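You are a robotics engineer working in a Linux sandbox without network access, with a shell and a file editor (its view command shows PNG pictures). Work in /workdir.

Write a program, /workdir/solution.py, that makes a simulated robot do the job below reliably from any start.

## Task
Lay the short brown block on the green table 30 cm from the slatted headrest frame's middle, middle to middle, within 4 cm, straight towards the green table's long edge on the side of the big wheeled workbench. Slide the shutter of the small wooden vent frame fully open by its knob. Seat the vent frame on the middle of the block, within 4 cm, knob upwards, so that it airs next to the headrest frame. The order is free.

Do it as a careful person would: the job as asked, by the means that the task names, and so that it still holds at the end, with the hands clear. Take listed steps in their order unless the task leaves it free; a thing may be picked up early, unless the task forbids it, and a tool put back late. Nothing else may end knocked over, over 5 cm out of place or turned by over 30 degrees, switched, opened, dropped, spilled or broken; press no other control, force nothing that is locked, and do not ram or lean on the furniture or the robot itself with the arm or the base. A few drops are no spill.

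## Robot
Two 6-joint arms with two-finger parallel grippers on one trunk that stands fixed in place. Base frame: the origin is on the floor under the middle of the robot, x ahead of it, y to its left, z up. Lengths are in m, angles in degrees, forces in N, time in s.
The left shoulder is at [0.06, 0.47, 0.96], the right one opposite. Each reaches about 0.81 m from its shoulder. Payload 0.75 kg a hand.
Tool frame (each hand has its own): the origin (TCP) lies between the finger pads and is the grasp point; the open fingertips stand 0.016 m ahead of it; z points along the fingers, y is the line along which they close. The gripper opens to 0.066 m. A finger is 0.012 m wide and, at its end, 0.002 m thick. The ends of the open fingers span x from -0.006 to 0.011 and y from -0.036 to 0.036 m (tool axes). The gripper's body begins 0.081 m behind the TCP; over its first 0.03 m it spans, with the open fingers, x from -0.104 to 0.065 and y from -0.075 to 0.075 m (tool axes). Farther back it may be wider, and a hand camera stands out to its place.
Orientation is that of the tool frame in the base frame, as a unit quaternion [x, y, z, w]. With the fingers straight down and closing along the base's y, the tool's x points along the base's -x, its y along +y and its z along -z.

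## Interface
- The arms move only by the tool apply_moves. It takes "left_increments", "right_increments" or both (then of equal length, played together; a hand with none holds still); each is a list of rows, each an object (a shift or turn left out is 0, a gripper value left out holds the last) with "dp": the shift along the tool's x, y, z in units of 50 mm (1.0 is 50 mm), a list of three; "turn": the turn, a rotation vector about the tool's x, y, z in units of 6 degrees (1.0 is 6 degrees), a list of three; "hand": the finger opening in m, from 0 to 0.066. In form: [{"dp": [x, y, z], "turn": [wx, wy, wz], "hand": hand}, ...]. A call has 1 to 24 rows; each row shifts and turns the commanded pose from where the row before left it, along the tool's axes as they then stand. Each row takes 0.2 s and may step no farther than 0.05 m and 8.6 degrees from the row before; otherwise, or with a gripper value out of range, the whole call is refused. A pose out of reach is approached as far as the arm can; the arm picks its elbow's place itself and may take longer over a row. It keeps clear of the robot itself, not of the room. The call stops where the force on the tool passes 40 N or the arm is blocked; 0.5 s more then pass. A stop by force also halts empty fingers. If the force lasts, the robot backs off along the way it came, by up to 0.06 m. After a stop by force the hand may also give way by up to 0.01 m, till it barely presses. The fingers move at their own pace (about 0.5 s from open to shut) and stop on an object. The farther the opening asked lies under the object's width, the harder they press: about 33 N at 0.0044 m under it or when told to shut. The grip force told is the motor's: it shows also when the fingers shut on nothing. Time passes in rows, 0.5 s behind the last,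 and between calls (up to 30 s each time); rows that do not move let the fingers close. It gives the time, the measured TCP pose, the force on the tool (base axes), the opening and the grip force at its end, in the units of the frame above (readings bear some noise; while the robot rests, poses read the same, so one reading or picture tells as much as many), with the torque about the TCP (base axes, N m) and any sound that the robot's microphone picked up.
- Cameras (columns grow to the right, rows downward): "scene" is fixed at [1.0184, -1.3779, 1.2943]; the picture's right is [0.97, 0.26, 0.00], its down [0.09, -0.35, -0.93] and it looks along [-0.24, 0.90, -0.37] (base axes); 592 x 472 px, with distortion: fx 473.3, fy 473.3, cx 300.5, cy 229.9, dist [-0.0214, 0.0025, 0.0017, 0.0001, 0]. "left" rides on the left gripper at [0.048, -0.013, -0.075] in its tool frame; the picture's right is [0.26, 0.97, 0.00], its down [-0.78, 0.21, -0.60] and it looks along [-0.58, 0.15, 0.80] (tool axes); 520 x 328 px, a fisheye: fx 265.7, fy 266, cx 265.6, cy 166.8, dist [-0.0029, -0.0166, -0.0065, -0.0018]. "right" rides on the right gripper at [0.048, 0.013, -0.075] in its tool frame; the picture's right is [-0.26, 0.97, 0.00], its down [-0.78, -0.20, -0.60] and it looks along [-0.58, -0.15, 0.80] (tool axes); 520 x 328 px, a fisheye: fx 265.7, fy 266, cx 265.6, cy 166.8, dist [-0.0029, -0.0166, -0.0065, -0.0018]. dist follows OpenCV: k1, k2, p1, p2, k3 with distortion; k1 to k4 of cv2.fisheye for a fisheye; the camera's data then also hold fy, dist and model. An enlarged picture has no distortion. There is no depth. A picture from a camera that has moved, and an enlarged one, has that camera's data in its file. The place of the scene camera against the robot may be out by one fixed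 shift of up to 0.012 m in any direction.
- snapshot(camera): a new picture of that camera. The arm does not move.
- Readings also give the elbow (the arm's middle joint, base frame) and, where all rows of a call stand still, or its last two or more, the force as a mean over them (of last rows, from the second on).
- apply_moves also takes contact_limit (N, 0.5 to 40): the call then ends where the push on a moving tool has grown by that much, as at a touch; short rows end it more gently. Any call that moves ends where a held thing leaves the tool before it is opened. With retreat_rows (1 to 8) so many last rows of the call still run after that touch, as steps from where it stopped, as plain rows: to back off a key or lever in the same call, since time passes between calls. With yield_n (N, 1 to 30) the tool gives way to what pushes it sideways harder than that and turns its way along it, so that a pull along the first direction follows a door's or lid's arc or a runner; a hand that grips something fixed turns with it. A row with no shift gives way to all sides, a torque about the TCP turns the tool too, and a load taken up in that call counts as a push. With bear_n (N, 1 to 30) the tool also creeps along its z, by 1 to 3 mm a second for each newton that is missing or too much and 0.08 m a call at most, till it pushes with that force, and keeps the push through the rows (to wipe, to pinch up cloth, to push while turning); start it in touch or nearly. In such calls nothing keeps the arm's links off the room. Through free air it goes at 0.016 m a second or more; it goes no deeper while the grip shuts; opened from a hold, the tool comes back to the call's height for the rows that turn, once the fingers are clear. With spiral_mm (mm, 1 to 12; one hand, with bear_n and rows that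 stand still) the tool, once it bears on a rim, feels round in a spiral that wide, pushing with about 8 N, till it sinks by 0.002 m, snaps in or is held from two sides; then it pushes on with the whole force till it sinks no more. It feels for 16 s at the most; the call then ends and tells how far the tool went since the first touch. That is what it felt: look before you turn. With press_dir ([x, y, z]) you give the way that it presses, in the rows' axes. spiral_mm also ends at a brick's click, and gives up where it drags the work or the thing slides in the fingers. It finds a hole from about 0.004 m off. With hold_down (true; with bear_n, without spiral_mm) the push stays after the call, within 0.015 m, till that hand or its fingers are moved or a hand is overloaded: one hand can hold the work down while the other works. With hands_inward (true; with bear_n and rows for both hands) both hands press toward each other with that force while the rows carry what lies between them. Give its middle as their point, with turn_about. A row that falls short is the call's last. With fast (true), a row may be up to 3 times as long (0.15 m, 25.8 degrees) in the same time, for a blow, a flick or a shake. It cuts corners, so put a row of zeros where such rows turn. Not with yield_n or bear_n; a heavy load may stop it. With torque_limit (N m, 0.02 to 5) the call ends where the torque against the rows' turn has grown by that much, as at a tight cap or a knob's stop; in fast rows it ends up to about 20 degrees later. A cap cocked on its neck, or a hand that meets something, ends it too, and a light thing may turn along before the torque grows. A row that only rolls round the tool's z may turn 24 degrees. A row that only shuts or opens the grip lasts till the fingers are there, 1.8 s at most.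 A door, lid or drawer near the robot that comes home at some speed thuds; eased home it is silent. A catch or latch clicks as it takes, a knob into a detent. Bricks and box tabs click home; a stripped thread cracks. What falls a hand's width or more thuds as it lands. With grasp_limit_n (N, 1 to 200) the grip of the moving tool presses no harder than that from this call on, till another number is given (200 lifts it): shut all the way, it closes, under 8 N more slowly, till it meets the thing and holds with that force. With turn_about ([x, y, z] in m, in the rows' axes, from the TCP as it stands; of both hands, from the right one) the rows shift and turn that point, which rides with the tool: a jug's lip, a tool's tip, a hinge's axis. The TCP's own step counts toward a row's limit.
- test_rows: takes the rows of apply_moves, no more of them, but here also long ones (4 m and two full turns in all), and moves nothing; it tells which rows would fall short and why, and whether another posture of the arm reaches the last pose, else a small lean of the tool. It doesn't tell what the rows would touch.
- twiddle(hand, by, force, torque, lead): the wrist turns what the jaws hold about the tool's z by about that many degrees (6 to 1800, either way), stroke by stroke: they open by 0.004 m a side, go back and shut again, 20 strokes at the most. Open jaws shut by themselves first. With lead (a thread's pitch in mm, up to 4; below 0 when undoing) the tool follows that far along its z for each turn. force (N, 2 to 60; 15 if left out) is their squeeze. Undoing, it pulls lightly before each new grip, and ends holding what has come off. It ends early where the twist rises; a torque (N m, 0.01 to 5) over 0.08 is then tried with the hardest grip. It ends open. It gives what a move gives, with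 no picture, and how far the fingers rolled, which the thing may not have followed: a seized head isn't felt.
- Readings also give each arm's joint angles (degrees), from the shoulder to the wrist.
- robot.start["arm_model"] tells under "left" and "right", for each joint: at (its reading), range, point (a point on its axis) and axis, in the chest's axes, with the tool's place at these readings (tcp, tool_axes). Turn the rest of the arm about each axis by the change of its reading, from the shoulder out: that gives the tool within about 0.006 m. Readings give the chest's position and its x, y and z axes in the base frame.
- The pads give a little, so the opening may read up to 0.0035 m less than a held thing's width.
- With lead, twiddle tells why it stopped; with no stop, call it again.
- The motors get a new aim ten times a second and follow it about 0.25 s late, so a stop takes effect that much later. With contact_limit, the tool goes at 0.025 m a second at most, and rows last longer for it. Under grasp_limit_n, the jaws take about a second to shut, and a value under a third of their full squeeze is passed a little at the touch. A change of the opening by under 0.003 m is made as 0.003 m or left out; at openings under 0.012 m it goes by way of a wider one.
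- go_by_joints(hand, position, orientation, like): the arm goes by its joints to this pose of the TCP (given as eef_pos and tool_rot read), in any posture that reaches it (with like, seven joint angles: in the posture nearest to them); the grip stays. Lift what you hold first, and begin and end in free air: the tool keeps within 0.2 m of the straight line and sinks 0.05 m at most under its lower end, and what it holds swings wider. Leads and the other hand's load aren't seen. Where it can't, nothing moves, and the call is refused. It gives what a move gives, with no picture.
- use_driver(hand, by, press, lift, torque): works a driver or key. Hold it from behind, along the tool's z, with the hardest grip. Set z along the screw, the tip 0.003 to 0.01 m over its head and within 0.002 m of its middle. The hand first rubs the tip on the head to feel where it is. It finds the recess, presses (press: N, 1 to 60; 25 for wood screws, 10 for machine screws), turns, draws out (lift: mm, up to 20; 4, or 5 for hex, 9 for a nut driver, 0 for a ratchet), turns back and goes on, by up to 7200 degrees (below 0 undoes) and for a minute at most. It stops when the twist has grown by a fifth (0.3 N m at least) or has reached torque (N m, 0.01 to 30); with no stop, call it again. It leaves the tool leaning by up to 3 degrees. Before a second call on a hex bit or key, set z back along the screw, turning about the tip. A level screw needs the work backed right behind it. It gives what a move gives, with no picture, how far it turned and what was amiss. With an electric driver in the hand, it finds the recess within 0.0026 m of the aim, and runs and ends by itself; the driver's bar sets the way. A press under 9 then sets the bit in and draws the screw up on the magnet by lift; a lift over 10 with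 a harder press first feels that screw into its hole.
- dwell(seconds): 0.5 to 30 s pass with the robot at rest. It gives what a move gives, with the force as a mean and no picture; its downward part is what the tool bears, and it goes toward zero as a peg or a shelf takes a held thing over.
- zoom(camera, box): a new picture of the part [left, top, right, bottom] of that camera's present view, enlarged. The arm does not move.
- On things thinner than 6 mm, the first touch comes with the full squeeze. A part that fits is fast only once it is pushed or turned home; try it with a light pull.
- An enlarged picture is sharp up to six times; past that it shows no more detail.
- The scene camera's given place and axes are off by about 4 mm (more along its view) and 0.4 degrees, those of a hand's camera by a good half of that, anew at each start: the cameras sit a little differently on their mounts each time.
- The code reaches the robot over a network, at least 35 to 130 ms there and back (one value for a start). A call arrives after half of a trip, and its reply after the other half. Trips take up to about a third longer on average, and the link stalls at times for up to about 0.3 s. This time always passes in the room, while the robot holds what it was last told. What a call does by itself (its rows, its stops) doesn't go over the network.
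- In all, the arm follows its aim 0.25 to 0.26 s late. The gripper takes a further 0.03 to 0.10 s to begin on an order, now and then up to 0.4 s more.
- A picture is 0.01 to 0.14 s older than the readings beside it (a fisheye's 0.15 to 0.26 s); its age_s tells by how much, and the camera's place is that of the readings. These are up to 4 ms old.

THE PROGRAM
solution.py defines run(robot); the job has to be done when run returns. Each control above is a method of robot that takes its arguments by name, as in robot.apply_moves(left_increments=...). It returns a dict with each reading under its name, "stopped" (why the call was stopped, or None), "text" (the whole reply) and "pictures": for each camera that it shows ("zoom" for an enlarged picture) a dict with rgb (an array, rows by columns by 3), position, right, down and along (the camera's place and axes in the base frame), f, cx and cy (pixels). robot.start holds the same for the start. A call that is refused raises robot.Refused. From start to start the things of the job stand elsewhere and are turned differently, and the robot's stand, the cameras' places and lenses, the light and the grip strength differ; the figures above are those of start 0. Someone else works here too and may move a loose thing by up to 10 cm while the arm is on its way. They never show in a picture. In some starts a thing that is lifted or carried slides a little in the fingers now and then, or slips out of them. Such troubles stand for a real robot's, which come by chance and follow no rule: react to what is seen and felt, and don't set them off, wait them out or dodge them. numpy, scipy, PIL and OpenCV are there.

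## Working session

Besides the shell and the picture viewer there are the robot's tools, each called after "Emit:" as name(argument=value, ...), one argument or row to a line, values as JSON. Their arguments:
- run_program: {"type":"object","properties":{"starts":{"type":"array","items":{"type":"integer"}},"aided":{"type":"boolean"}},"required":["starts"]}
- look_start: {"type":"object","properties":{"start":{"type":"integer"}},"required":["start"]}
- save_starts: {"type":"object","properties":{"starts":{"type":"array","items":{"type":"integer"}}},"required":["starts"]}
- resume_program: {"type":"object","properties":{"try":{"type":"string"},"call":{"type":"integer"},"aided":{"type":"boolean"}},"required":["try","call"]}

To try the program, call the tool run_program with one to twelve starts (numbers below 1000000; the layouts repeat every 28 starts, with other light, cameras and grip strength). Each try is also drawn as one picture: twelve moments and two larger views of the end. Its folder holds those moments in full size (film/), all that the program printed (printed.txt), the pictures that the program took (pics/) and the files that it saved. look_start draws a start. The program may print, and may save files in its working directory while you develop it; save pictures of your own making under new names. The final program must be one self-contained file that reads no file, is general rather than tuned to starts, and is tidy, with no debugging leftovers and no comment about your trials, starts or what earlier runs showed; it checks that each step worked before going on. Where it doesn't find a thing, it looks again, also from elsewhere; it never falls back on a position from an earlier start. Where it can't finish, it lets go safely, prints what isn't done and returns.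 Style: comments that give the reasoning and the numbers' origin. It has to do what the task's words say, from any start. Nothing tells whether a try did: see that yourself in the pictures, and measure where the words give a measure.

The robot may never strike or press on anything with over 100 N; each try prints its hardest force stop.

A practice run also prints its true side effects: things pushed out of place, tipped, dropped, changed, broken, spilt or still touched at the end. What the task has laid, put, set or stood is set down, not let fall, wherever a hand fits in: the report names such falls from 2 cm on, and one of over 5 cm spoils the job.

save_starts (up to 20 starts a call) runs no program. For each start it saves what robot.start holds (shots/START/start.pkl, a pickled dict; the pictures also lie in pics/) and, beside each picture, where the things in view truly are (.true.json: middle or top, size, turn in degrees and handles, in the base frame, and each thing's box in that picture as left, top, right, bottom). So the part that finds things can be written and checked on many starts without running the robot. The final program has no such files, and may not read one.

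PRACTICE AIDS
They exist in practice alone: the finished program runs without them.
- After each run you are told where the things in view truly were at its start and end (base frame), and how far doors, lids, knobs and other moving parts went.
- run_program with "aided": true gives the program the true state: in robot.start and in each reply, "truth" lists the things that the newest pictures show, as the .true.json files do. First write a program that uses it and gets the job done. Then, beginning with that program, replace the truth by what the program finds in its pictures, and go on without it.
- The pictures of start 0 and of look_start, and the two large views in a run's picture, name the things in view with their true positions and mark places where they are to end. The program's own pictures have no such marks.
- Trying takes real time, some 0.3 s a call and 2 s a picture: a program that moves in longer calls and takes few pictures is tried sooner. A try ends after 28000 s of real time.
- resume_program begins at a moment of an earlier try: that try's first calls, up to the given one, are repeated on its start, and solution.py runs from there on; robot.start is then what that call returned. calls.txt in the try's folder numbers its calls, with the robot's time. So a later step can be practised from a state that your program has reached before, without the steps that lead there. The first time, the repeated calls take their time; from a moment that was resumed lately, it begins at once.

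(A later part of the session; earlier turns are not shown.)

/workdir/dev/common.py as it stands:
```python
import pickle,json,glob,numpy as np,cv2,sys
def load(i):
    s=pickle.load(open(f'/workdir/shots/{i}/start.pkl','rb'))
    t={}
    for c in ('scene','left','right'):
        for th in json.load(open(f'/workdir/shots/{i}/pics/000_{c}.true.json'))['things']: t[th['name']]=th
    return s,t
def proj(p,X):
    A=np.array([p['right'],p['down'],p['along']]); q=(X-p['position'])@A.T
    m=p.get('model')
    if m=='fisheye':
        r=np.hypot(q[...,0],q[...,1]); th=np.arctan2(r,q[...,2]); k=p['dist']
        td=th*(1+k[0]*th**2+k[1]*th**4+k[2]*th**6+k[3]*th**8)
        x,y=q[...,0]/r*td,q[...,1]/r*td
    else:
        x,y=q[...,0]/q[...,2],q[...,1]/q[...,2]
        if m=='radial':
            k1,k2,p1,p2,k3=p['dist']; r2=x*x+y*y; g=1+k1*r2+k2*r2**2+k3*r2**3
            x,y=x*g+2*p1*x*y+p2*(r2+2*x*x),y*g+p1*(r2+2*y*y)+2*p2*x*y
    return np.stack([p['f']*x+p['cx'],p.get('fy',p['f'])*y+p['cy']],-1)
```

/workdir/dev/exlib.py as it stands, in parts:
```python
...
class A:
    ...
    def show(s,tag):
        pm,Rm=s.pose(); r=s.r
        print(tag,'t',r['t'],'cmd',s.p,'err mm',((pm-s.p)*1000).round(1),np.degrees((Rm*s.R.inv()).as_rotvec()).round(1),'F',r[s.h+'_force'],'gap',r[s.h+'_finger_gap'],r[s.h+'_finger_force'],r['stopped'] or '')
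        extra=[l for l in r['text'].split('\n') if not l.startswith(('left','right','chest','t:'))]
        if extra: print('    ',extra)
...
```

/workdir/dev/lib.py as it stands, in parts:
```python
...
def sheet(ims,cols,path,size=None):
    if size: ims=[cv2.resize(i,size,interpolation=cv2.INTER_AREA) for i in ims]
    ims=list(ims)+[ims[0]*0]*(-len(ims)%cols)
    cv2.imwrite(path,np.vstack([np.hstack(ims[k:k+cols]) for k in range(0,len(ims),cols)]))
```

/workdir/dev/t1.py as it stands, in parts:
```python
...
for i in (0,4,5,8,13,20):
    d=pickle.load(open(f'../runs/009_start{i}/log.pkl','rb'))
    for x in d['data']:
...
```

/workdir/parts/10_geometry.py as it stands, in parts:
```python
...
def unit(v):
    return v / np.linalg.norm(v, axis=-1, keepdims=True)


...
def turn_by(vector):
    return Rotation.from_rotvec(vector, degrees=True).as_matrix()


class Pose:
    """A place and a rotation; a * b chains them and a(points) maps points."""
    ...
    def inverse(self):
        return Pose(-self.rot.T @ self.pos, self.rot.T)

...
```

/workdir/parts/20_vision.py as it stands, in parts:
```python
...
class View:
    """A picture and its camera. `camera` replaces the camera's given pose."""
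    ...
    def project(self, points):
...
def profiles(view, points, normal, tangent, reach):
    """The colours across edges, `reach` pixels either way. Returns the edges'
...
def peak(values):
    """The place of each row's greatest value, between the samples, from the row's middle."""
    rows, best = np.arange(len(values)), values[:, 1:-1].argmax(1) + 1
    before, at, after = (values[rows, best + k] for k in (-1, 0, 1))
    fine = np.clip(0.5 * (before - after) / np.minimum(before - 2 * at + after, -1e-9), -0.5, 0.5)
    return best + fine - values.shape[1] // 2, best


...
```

View /workdir/view/a.png

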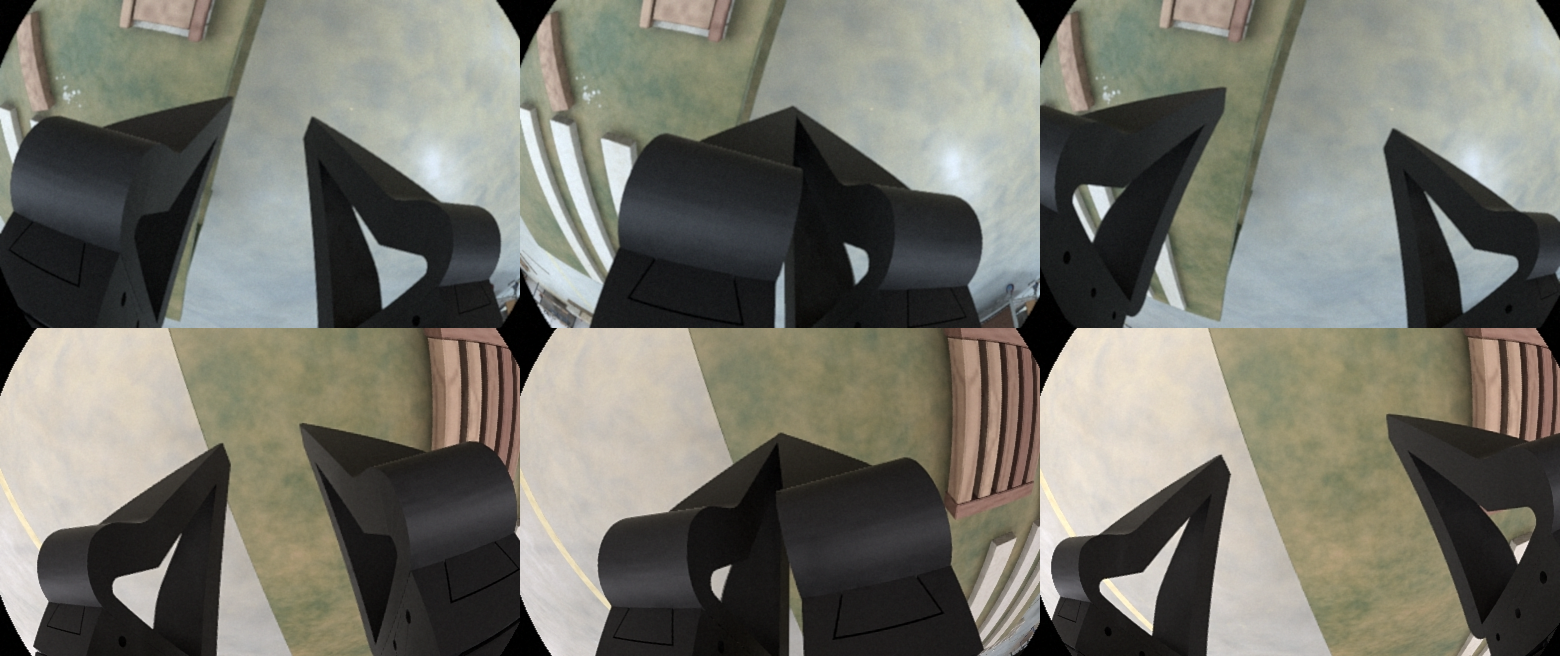

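View /workdir/view/b.png

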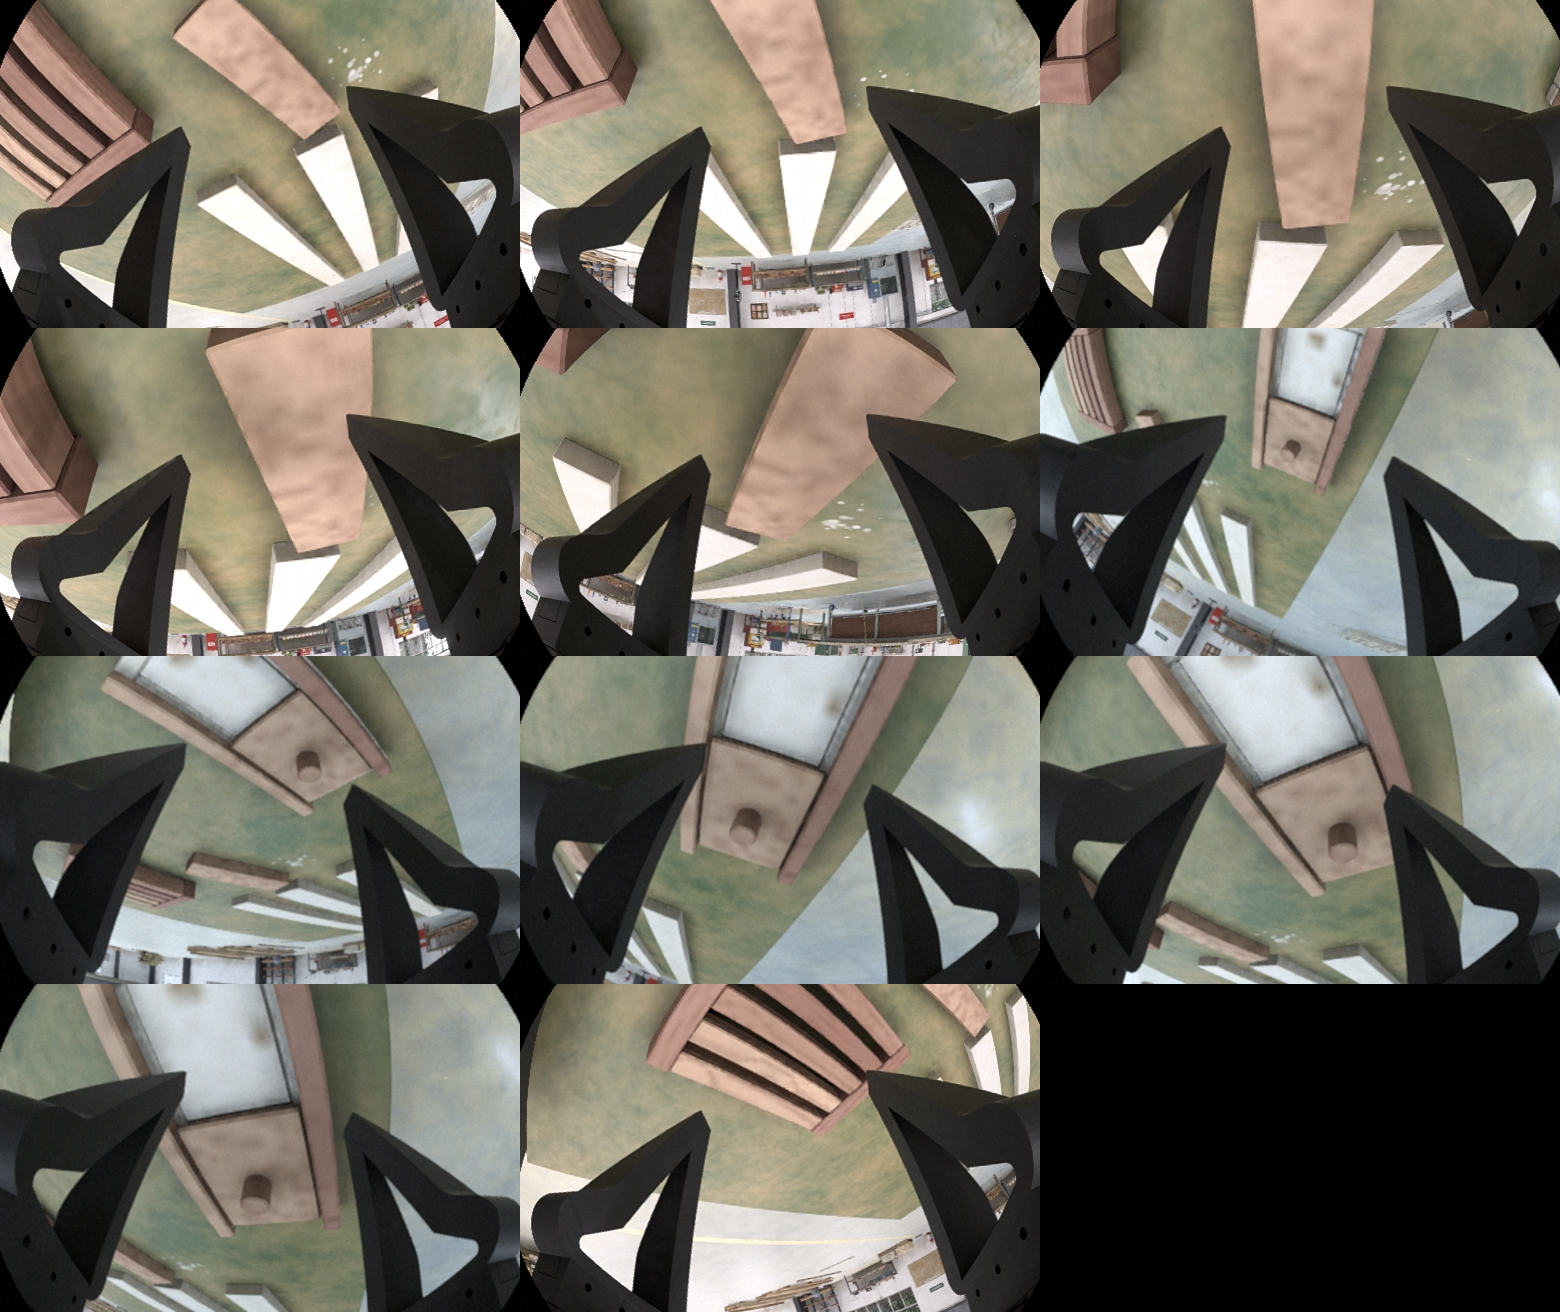

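```bash
cd /workdir/dev; cat > v2.py <<'E'
from lib import *
ims=[]
for i in (1,4):
  s,t=load(i)
  for h in ('left','right'):
    v=View(s['pictures'][h]); T=Pose(s[h+'_eef_pos'],Rotation.from_quat(s[h+'_tool_rot']).as_matrix())
    M=T.inverse()*v.camera; print(i,h,M.pos*1000,M.rot.T.ravel())
    im=np.clip((s['pictures'][h]['rgb']/255.)**0.6*255,0,255).astype(np.uint8)[:,:,::-1]
    im=cv2.resize(im,None,fx=3,fy=3,interpolation=cv2.INTER_CUBIC)
    for sg in (-1,1):
        for x in (-0.006,0.0,0.006):
            u=v.project(T([x,sg*0.033,0.016])); cv2.circle(im,tuple(((u+.5)*3).astype(int)),2,(0,0,255),-1)
    ims.append(im[200:750,350:1250])
sheet(ims,2,'../view/a.png')
E
python3 v2.py
```

```text
1 left [ 48.874 -13.247 -74.892] [ 0.257  0.966  0.001 -0.775  0.207 -0.597 -0.577  0.153  0.802]
1 right [ 48.178  12.541 -75.346] [-0.256  0.967  0.001 -0.775 -0.205 -0.597 -0.577 -0.154  0.802]
4 left [ 46.279 -12.091 -74.999] [ 0.255  0.967  0.001 -0.776  0.205 -0.596 -0.577  0.151  0.803]
4 right [ 47.183  12.522 -75.284] [-0.258  0.966  0.001 -0.776 -0.206 -0.596 -0.576 -0.155  0.803]
```

View /workdir/view/a.png

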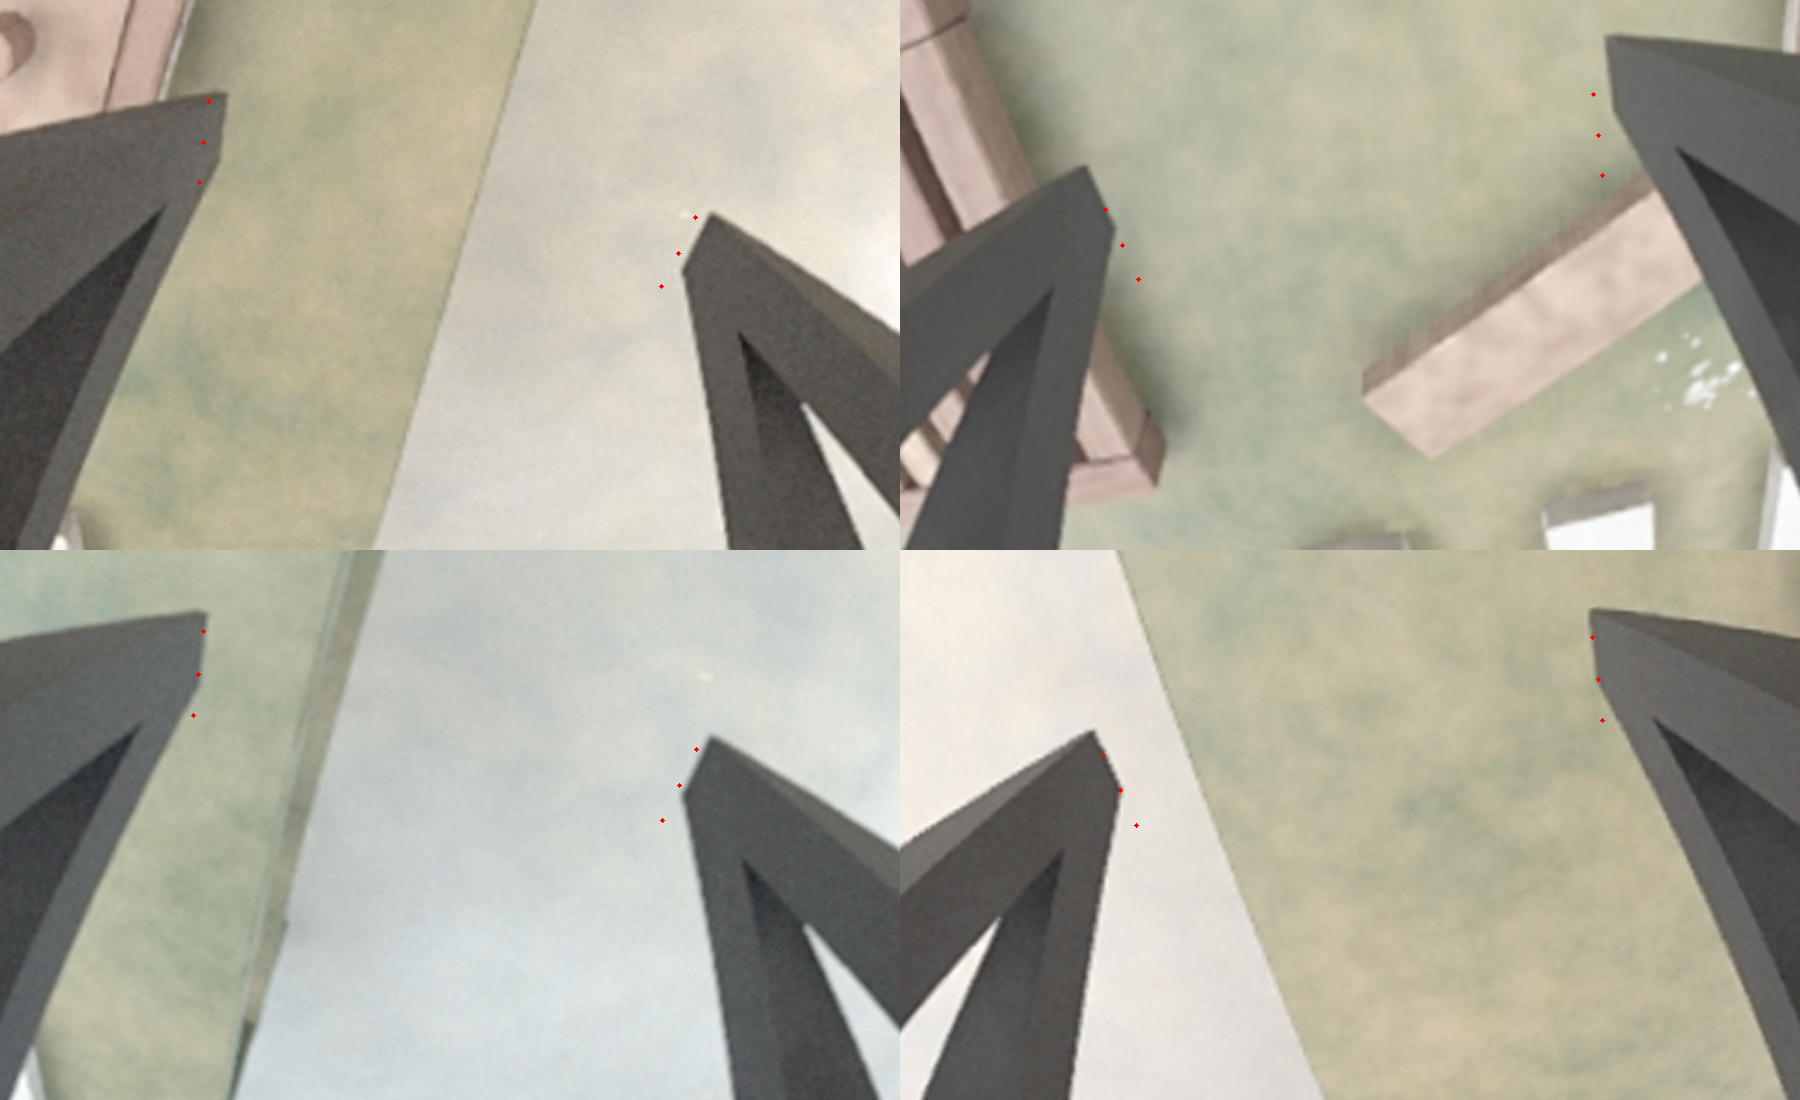

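```bash
cd /workdir/dev; cat > fing.py <<'E'
from lib import *
from scipy.optimize import least_squares
obs=[]
for i in range(28):
    s,t=load(i)
    for h in ('left','right'):
        T=Pose(s[h+'_eef_pos'],Rotation.from_quat(s[h+'_tool_rot']).as_matrix())
        v=View(s['pictures'][h]); v.camera=T.inverse()*v.camera
        obs.append(dict(key=(i,h),v=v,M=v.camera,gap=s[h+'_finger_gap']))
for i in (0,4,5,8,13,20):
    for x in pickle.load(open(f'../runs/009_start{i}/log.pkl','rb'))['data']:
        if x['kind']=='finger' and 0.02<x['gap']<0.05:
            T=Pose(x['read'][0],x['read'][1].as_matrix()); v=View(x['pic']); v.camera=T.inverse()*v.camera
            obs.append(dict(key=(i,x['h']),v=v,M=v.camera,gap=x['gap']))
keys=sorted({o['key'] for o in obs})
def model(sh,gap):
    xa,ya,za,xb,yb,zb,sx,sy,ox,oy=sh
    A=np.array([xa,gap/2+ya,za]);B=np.array([xb,gap/2+yb,zb])
    L=np.linspace(0.003,0.03,10)[:,None]
    P=np.vstack([A+(B-A)*np.linspace(.15,.85,6)[:,None],B+L*[sx,sy,-1],A+L*[ox,oy,-1]])
    Tn=np.vstack([[B-A]*6,[[sx,sy,-1]]*10,[[ox,oy,-1]]*10]); Tn=unit(Tn)
    N=np.array([[0,-1,0]]*6+[[0,-1,0]]*10+[[-1,0,0]]*10,float)
    m=np.array([1,-1,1])
    return np.vstack([P,P*m]),np.vstack([N,N*m]),np.vstack([Tn,Tn*m])
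def cam(o,c): return Pose(o['M'].pos+c[:3]*1e-3,turn_by(c[3:])@o['M'].rot)
sh=np.array([-0.008,0,0.016,0.002,0,0.016,0.2,0,-0.2,0.5])
C={k:np.zeros(6) for k in keys}
for reach in (22,14,8,4,3,3):
    for o in obs:
        v=o['v']; v.camera=cam(o,C[o['key']])
        px,ac,rgb,_=profiles(v,*model(sh,o['gap']),reach+2)
        lum=np.log(rgb.max(-1)+30)
        st=lum[:,3:-1]-lum[:,1:-3]
        off,b=peak(st*(lum[:,:-4]<np.log(110)))
        o.update(t=px+ac*off[:,None],ac=ac,w=st[np.arange(len(b)),b]>0.15)
    def res(p):
        r=[]
        for o in obs:
            k=keys.index(o['key']); v=o['v']; v.camera=cam(o,p[10+6*k:16+6*k])
            r.append(((v.project(model(p[:10]*1e-3,o['gap'])[0])-o['t'])*o['ac']).sum(-1)*o['w'])
        return np.concatenate(r)
    p=np.concatenate([sh*1e3]+[C[k] for k in keys])
    pw=np.concatenate([np.array([.1,.3,.1,.1,.3,.1,.001,.001,.001,.001])*0.3,np.tile([1/2.5]*3+[1/.25]*3,len(keys))]); p0=np.concatenate([[-8,0,16,2,0,16,200,0,-200,500],np.zeros(6*len(keys))])
    for it in range(3):
        r=res(p); J=np.zeros((len(r),len(p)))
        for j in range(10):
            d=p.copy(); d[j]+=1e-2; J[:,j]=(res(d)-r)/1e-2
        own=np.repeat([keys.index(o['key']) for o in obs],52)
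        for j in range(6):
            d=p.copy(); d[10+j::6]+=1e-2; J[np.arange(len(r)),10+6*own+j]=(res(d)-r)/1e-2
        w=1/(1+(r/max(reach/4,.7))**2)**2*2
        p=p-np.linalg.solve(J.T@(w[:,None]*J)+np.diag(pw**2),J.T@(w*r)+pw**2*(p-p0))
    sh=p[:10]*1e-3; C={k:p[10+6*j:16+6*j] for j,k in enumerate(keys)}
    r=res(p); print(reach,(sh*1e3).round(2),np.median(abs(r)),np.mean(abs(r)>1))
c=np.array([C[k] for k in keys]); print(c.mean(0),c.std(0),abs(c).max(0))
for h in ('left','right'):
    c=np.array([C[k] for k in keys if k[1]==h]); print(h,c.mean(0))
    m=np.array([cam(o,C[o['key']]).pos for o in obs[:56] if o['key'][1]==h]); print(' true mount',m.mean(0)*1e3,m.std(0)*1e3)
    m=np.array([o['M'].pos for o in obs[:56] if o['key'][1]==h]); print(' given mount',m.mean(0)*1e3,m.std(0)*1e3)
print(r.reshape(-1,52)[:56:2].mean(0).round(1)); print(r.reshape(-1,52)[1:56:2].mean(0).round(1))
ims=[]
for o in obs[2:4]+obs[-2:]:
    v=o['v']; v.camera=cam(o,C[o['key']]); im=cv2.resize(v.rgb.astype(np.uint8)[:,:,::-1],None,fx=2,fy=2)
    for u in v.project(model(sh,o['gap'])[0]): cv2.circle(im,tuple(((u+.5)*2).astype(int)),2,(0,0,255),-1)
    ims.append(im[100:,150:900])
sheet(ims,2,'../view/a.png')
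E
time python3 fing.py
```

```text
22 [  -0.45   -0.26    5.33   -2.26    0.81   19.95  102.43  -35.04 -757.4   524.89] 0.8882306168137288 0.46464932126696834
14 [   -2.79     0.2      4.53     0.81    -0.49     9.79  -185.09    59.21 -1125.18   636.35] 0.28230105895428537 0.22369909502262444
8 [   -5.09     0.99     3.52    -2.01     0.44    13.84  -314.11    84.79 -1202.     678.22] 0.19599740639089425 0.19570135746606335
4 [   -6.41     1.43    -1.      -1.66     0.28    13.42  -353.45    96.11 -1339.06   764.81] 0.10022229849510061 0.1170814479638009
3 [   -6.94     1.72    -1.35    -1.73     0.31    13.29  -357.53    97.65 -1295.07   733.21] 0.07309596452174705 0.08880090497737557
3 [   -6.67     1.61    -1.05     2.15    -0.72    23.45  -357.87    98.92 -1187.1    660.27] 0.08022700715661393 0.08710407239819004
[-0.     0.471  0.001 -0.029  0.    -0.001] [2.394 1.727 1.142 0.079 0.075 0.131] [6.353 3.629 3.842 0.19  0.173 0.245]
left [ 0.041  0.485  0.043 -0.029 -0.003 -0.006]
 true mount [ 47.979 -12.238 -74.95 ] [2.516 1.383 0.924]
 given mount [ 47.938 -12.722 -74.994] [0.971 0.864 0.141]
right [-0.041  0.458 -0.041 -0.029  0.003  0.004]
 true mount [ 47.77   13.106 -75.353] [2.669 1.674 1.339]
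 given mount [ 47.811  12.648 -75.312] [0.321 0.287 0.272]
[ 0.   0.  -0.  -0.  -0.   0.  -0.  -0.   0.   0.   0.1  0.1  0.1  0.1  0.1  0.1  0.1  0.  -0.  -0.1 -0.1 -0.2 -0.2 -0.2 -0.3 -0.3 -0.  -0.  -0.   0.   0.1  0.2  0.2  0.1  0.1  0.   0.
  0.   0.   0.   0.  -0.  -2.4 -0.2  0.1  1.   0.6 -0.3 -0.4 -0.2 -0.2  0. ]
[-0.  -0.1 -0.   0.  -0.   0.   0.   0.   0.   0.   0.   0.1  0.1  0.1  0.1  0.1 -2.4 -0.1  0.3  1.   0.4 -0.2 -0.1 -0.1 -0.2 -0.2 -0.1 -0.   0.   0.   0.   0.  -0.   0.1  0.  -0.1  0.
 -0.1 -0.  -0.1 -0.  -0.  -0.  -0.1  0.   0.  -0.1  0.  -0.  -0.  -0.  -0. ]
real	0m8.615s
user	0m9.922s
sys	0m0.528s
```

View /workdir/view/a.png

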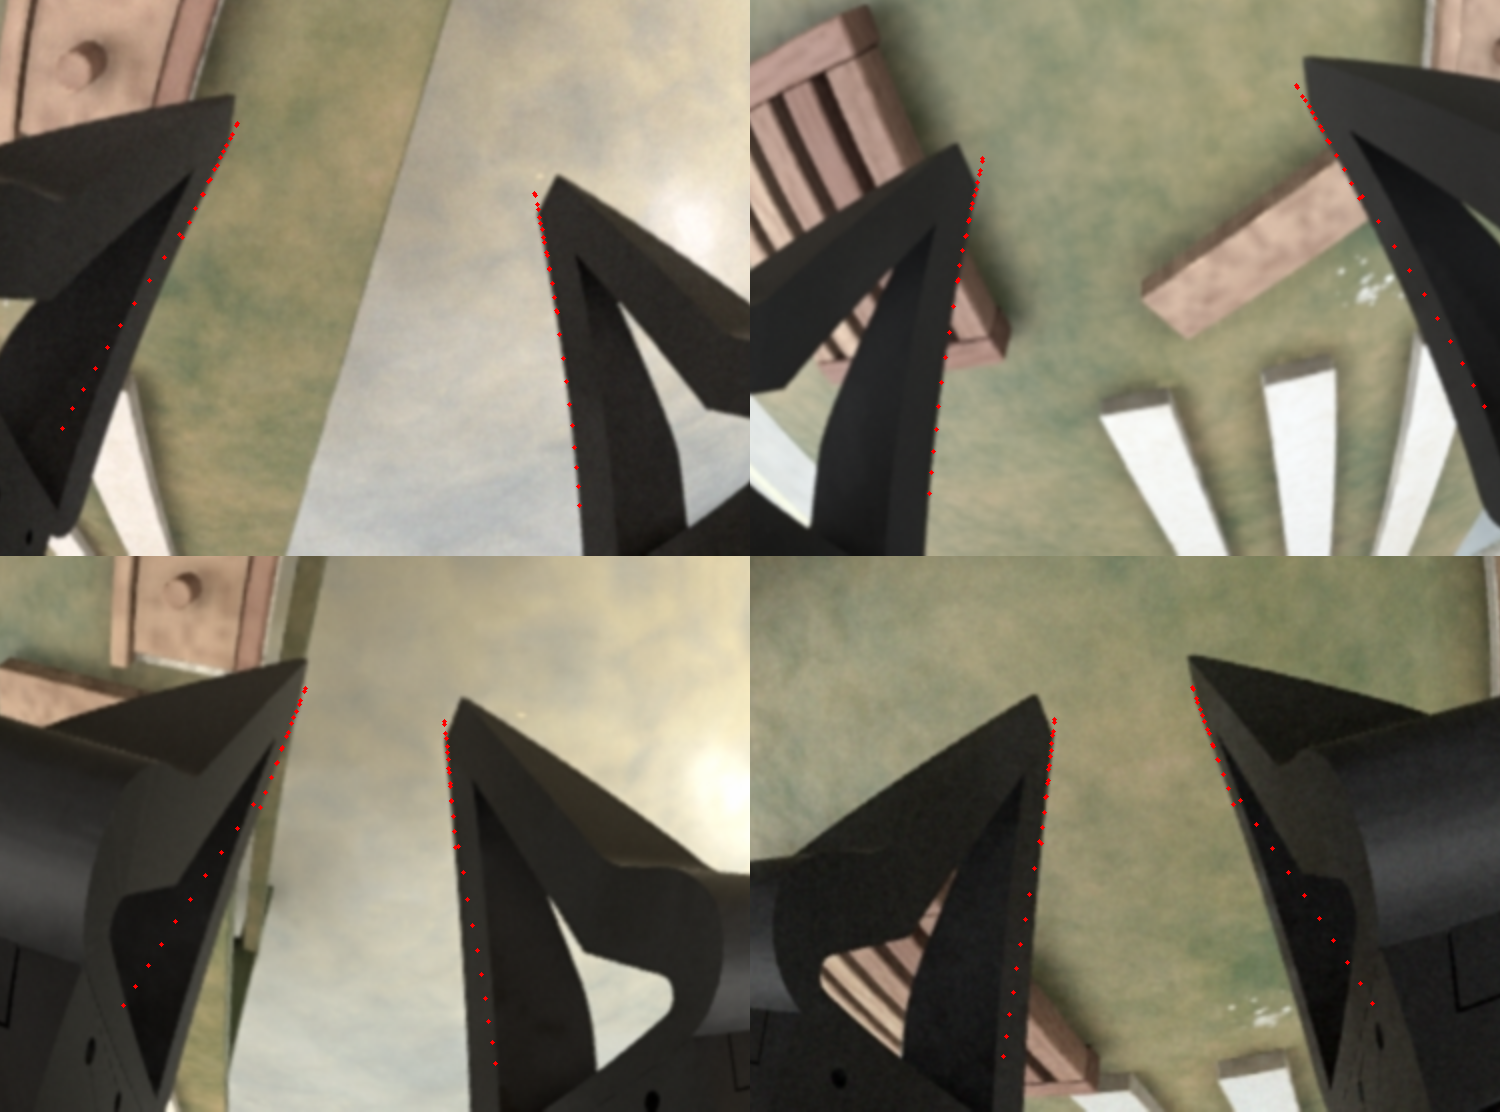

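```bash
cd /workdir/dev; sed -i 's/\[\[-1,0,0\]\]\*10/[[1,0,0]]*10/; s/^sh=np.array(\[-0.008,0,0.016,0.002,0,0.016,0.2,0,-0.2,0.5\])/sh=np.array([0.007,0,0.016,-0.003,0,0.016,-0.25,0,0.25,0.4])/; s/\[-8,0,16,2,0,16,200,0,-200,500\]/[7,0,16,-3,0,16,-250,0,250,400]/; s/np.array(\[.1,.3,.1,.1,.3,.1,.001,.001,.001,.001\])\*0.3/np.array([.3,1,.5,.3,1,.5,.005,.02,.005,.005])/' fing.py; python3 fing.py
```

```text
22 [   8.72    0.32   17.01   -1.62    0.45   15.56 -369.7    97.48  187.53  483.95] 0.20333850949057555 0.05938914027149321
14 [   8.87    0.39   16.59   -0.87    0.04   15.74 -367.63  102.87  185.41  482.41] 0.1225741229508859 0.03167420814479638
8 [   8.92    0.35   16.47   -0.79   -0.03   15.48 -356.44   96.78  186.1   479.56] 0.09836216516705741 0.024321266968325792
4 [   8.94    0.34   16.44   -0.79   -0.03   15.46 -356.     96.69  185.    482.64] 0.09359453946461183 0.006504524886877828
3 [   8.94    0.34   16.43   -0.79   -0.03   15.48 -355.06   96.22  184.61  483.65] 0.09376807354962302 0.006504524886877828
3 [   8.94    0.34   16.42   -0.79   -0.03   15.48 -355.07   96.23  184.54  483.66] 0.0917042770941112 0.006221719457013574
[-0.042  0.474  0.003 -0.042 -0.001 -0.014] [2.193 1.805 2.431 0.094 0.05  0.146] [5.518 4.092 6.237 0.259 0.193 0.4  ]
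left [ 0.062  0.452 -0.104 -0.03   0.007 -0.098]
 true mount [ 47.999 -12.27  -75.097] [2.141 1.509 2.432]
 given mount [ 47.938 -12.722 -74.994] [0.971 0.864 0.141]
right [-0.145  0.496  0.109 -0.054 -0.009  0.069]
 true mount [ 47.666  13.144 -75.203] [2.492 1.676 2.384]
 given mount [ 47.811  12.648 -75.312] [0.321 0.287 0.272]
[ 0.1  0.  -0.  -0.  -0.1 -0.1 -0.  -0.  -0.   0.   0.   0.1  0.1  0.1  0.1  0.1  0.4  0.3  0.2  0.1  0.1  0.   0.  -0.  -0.  -0.1  0.   0.   0.   0.   0.   0.1  0.1  0.1  0.   0.  -0.
 -0.1 -0.1 -0.1 -0.1 -0.1 -0.2 -0.2 -0.1 -0.1 -0.1 -0.   0.  -0.   0.1  0.1]
[-0.  -0.  -0.   0.   0.  -0.   0.  -0.   0.  -0.  -0.   0.  -0.  -0.  -0.  -0.  -0.1 -0.1 -0.1 -0.  -0.1 -0.   0.   0.1  0.1  0.1  0.1  0.1  0.1  0.1  0.1  0.1  0.  -0.1 -0.  -0.  -0.1
 -0.1 -0.1 -0.2 -0.2 -0.2  0.3  0.2  0.1 -0.  -0.   0.  -0.  -0.1 -0.1 -0.1]
```

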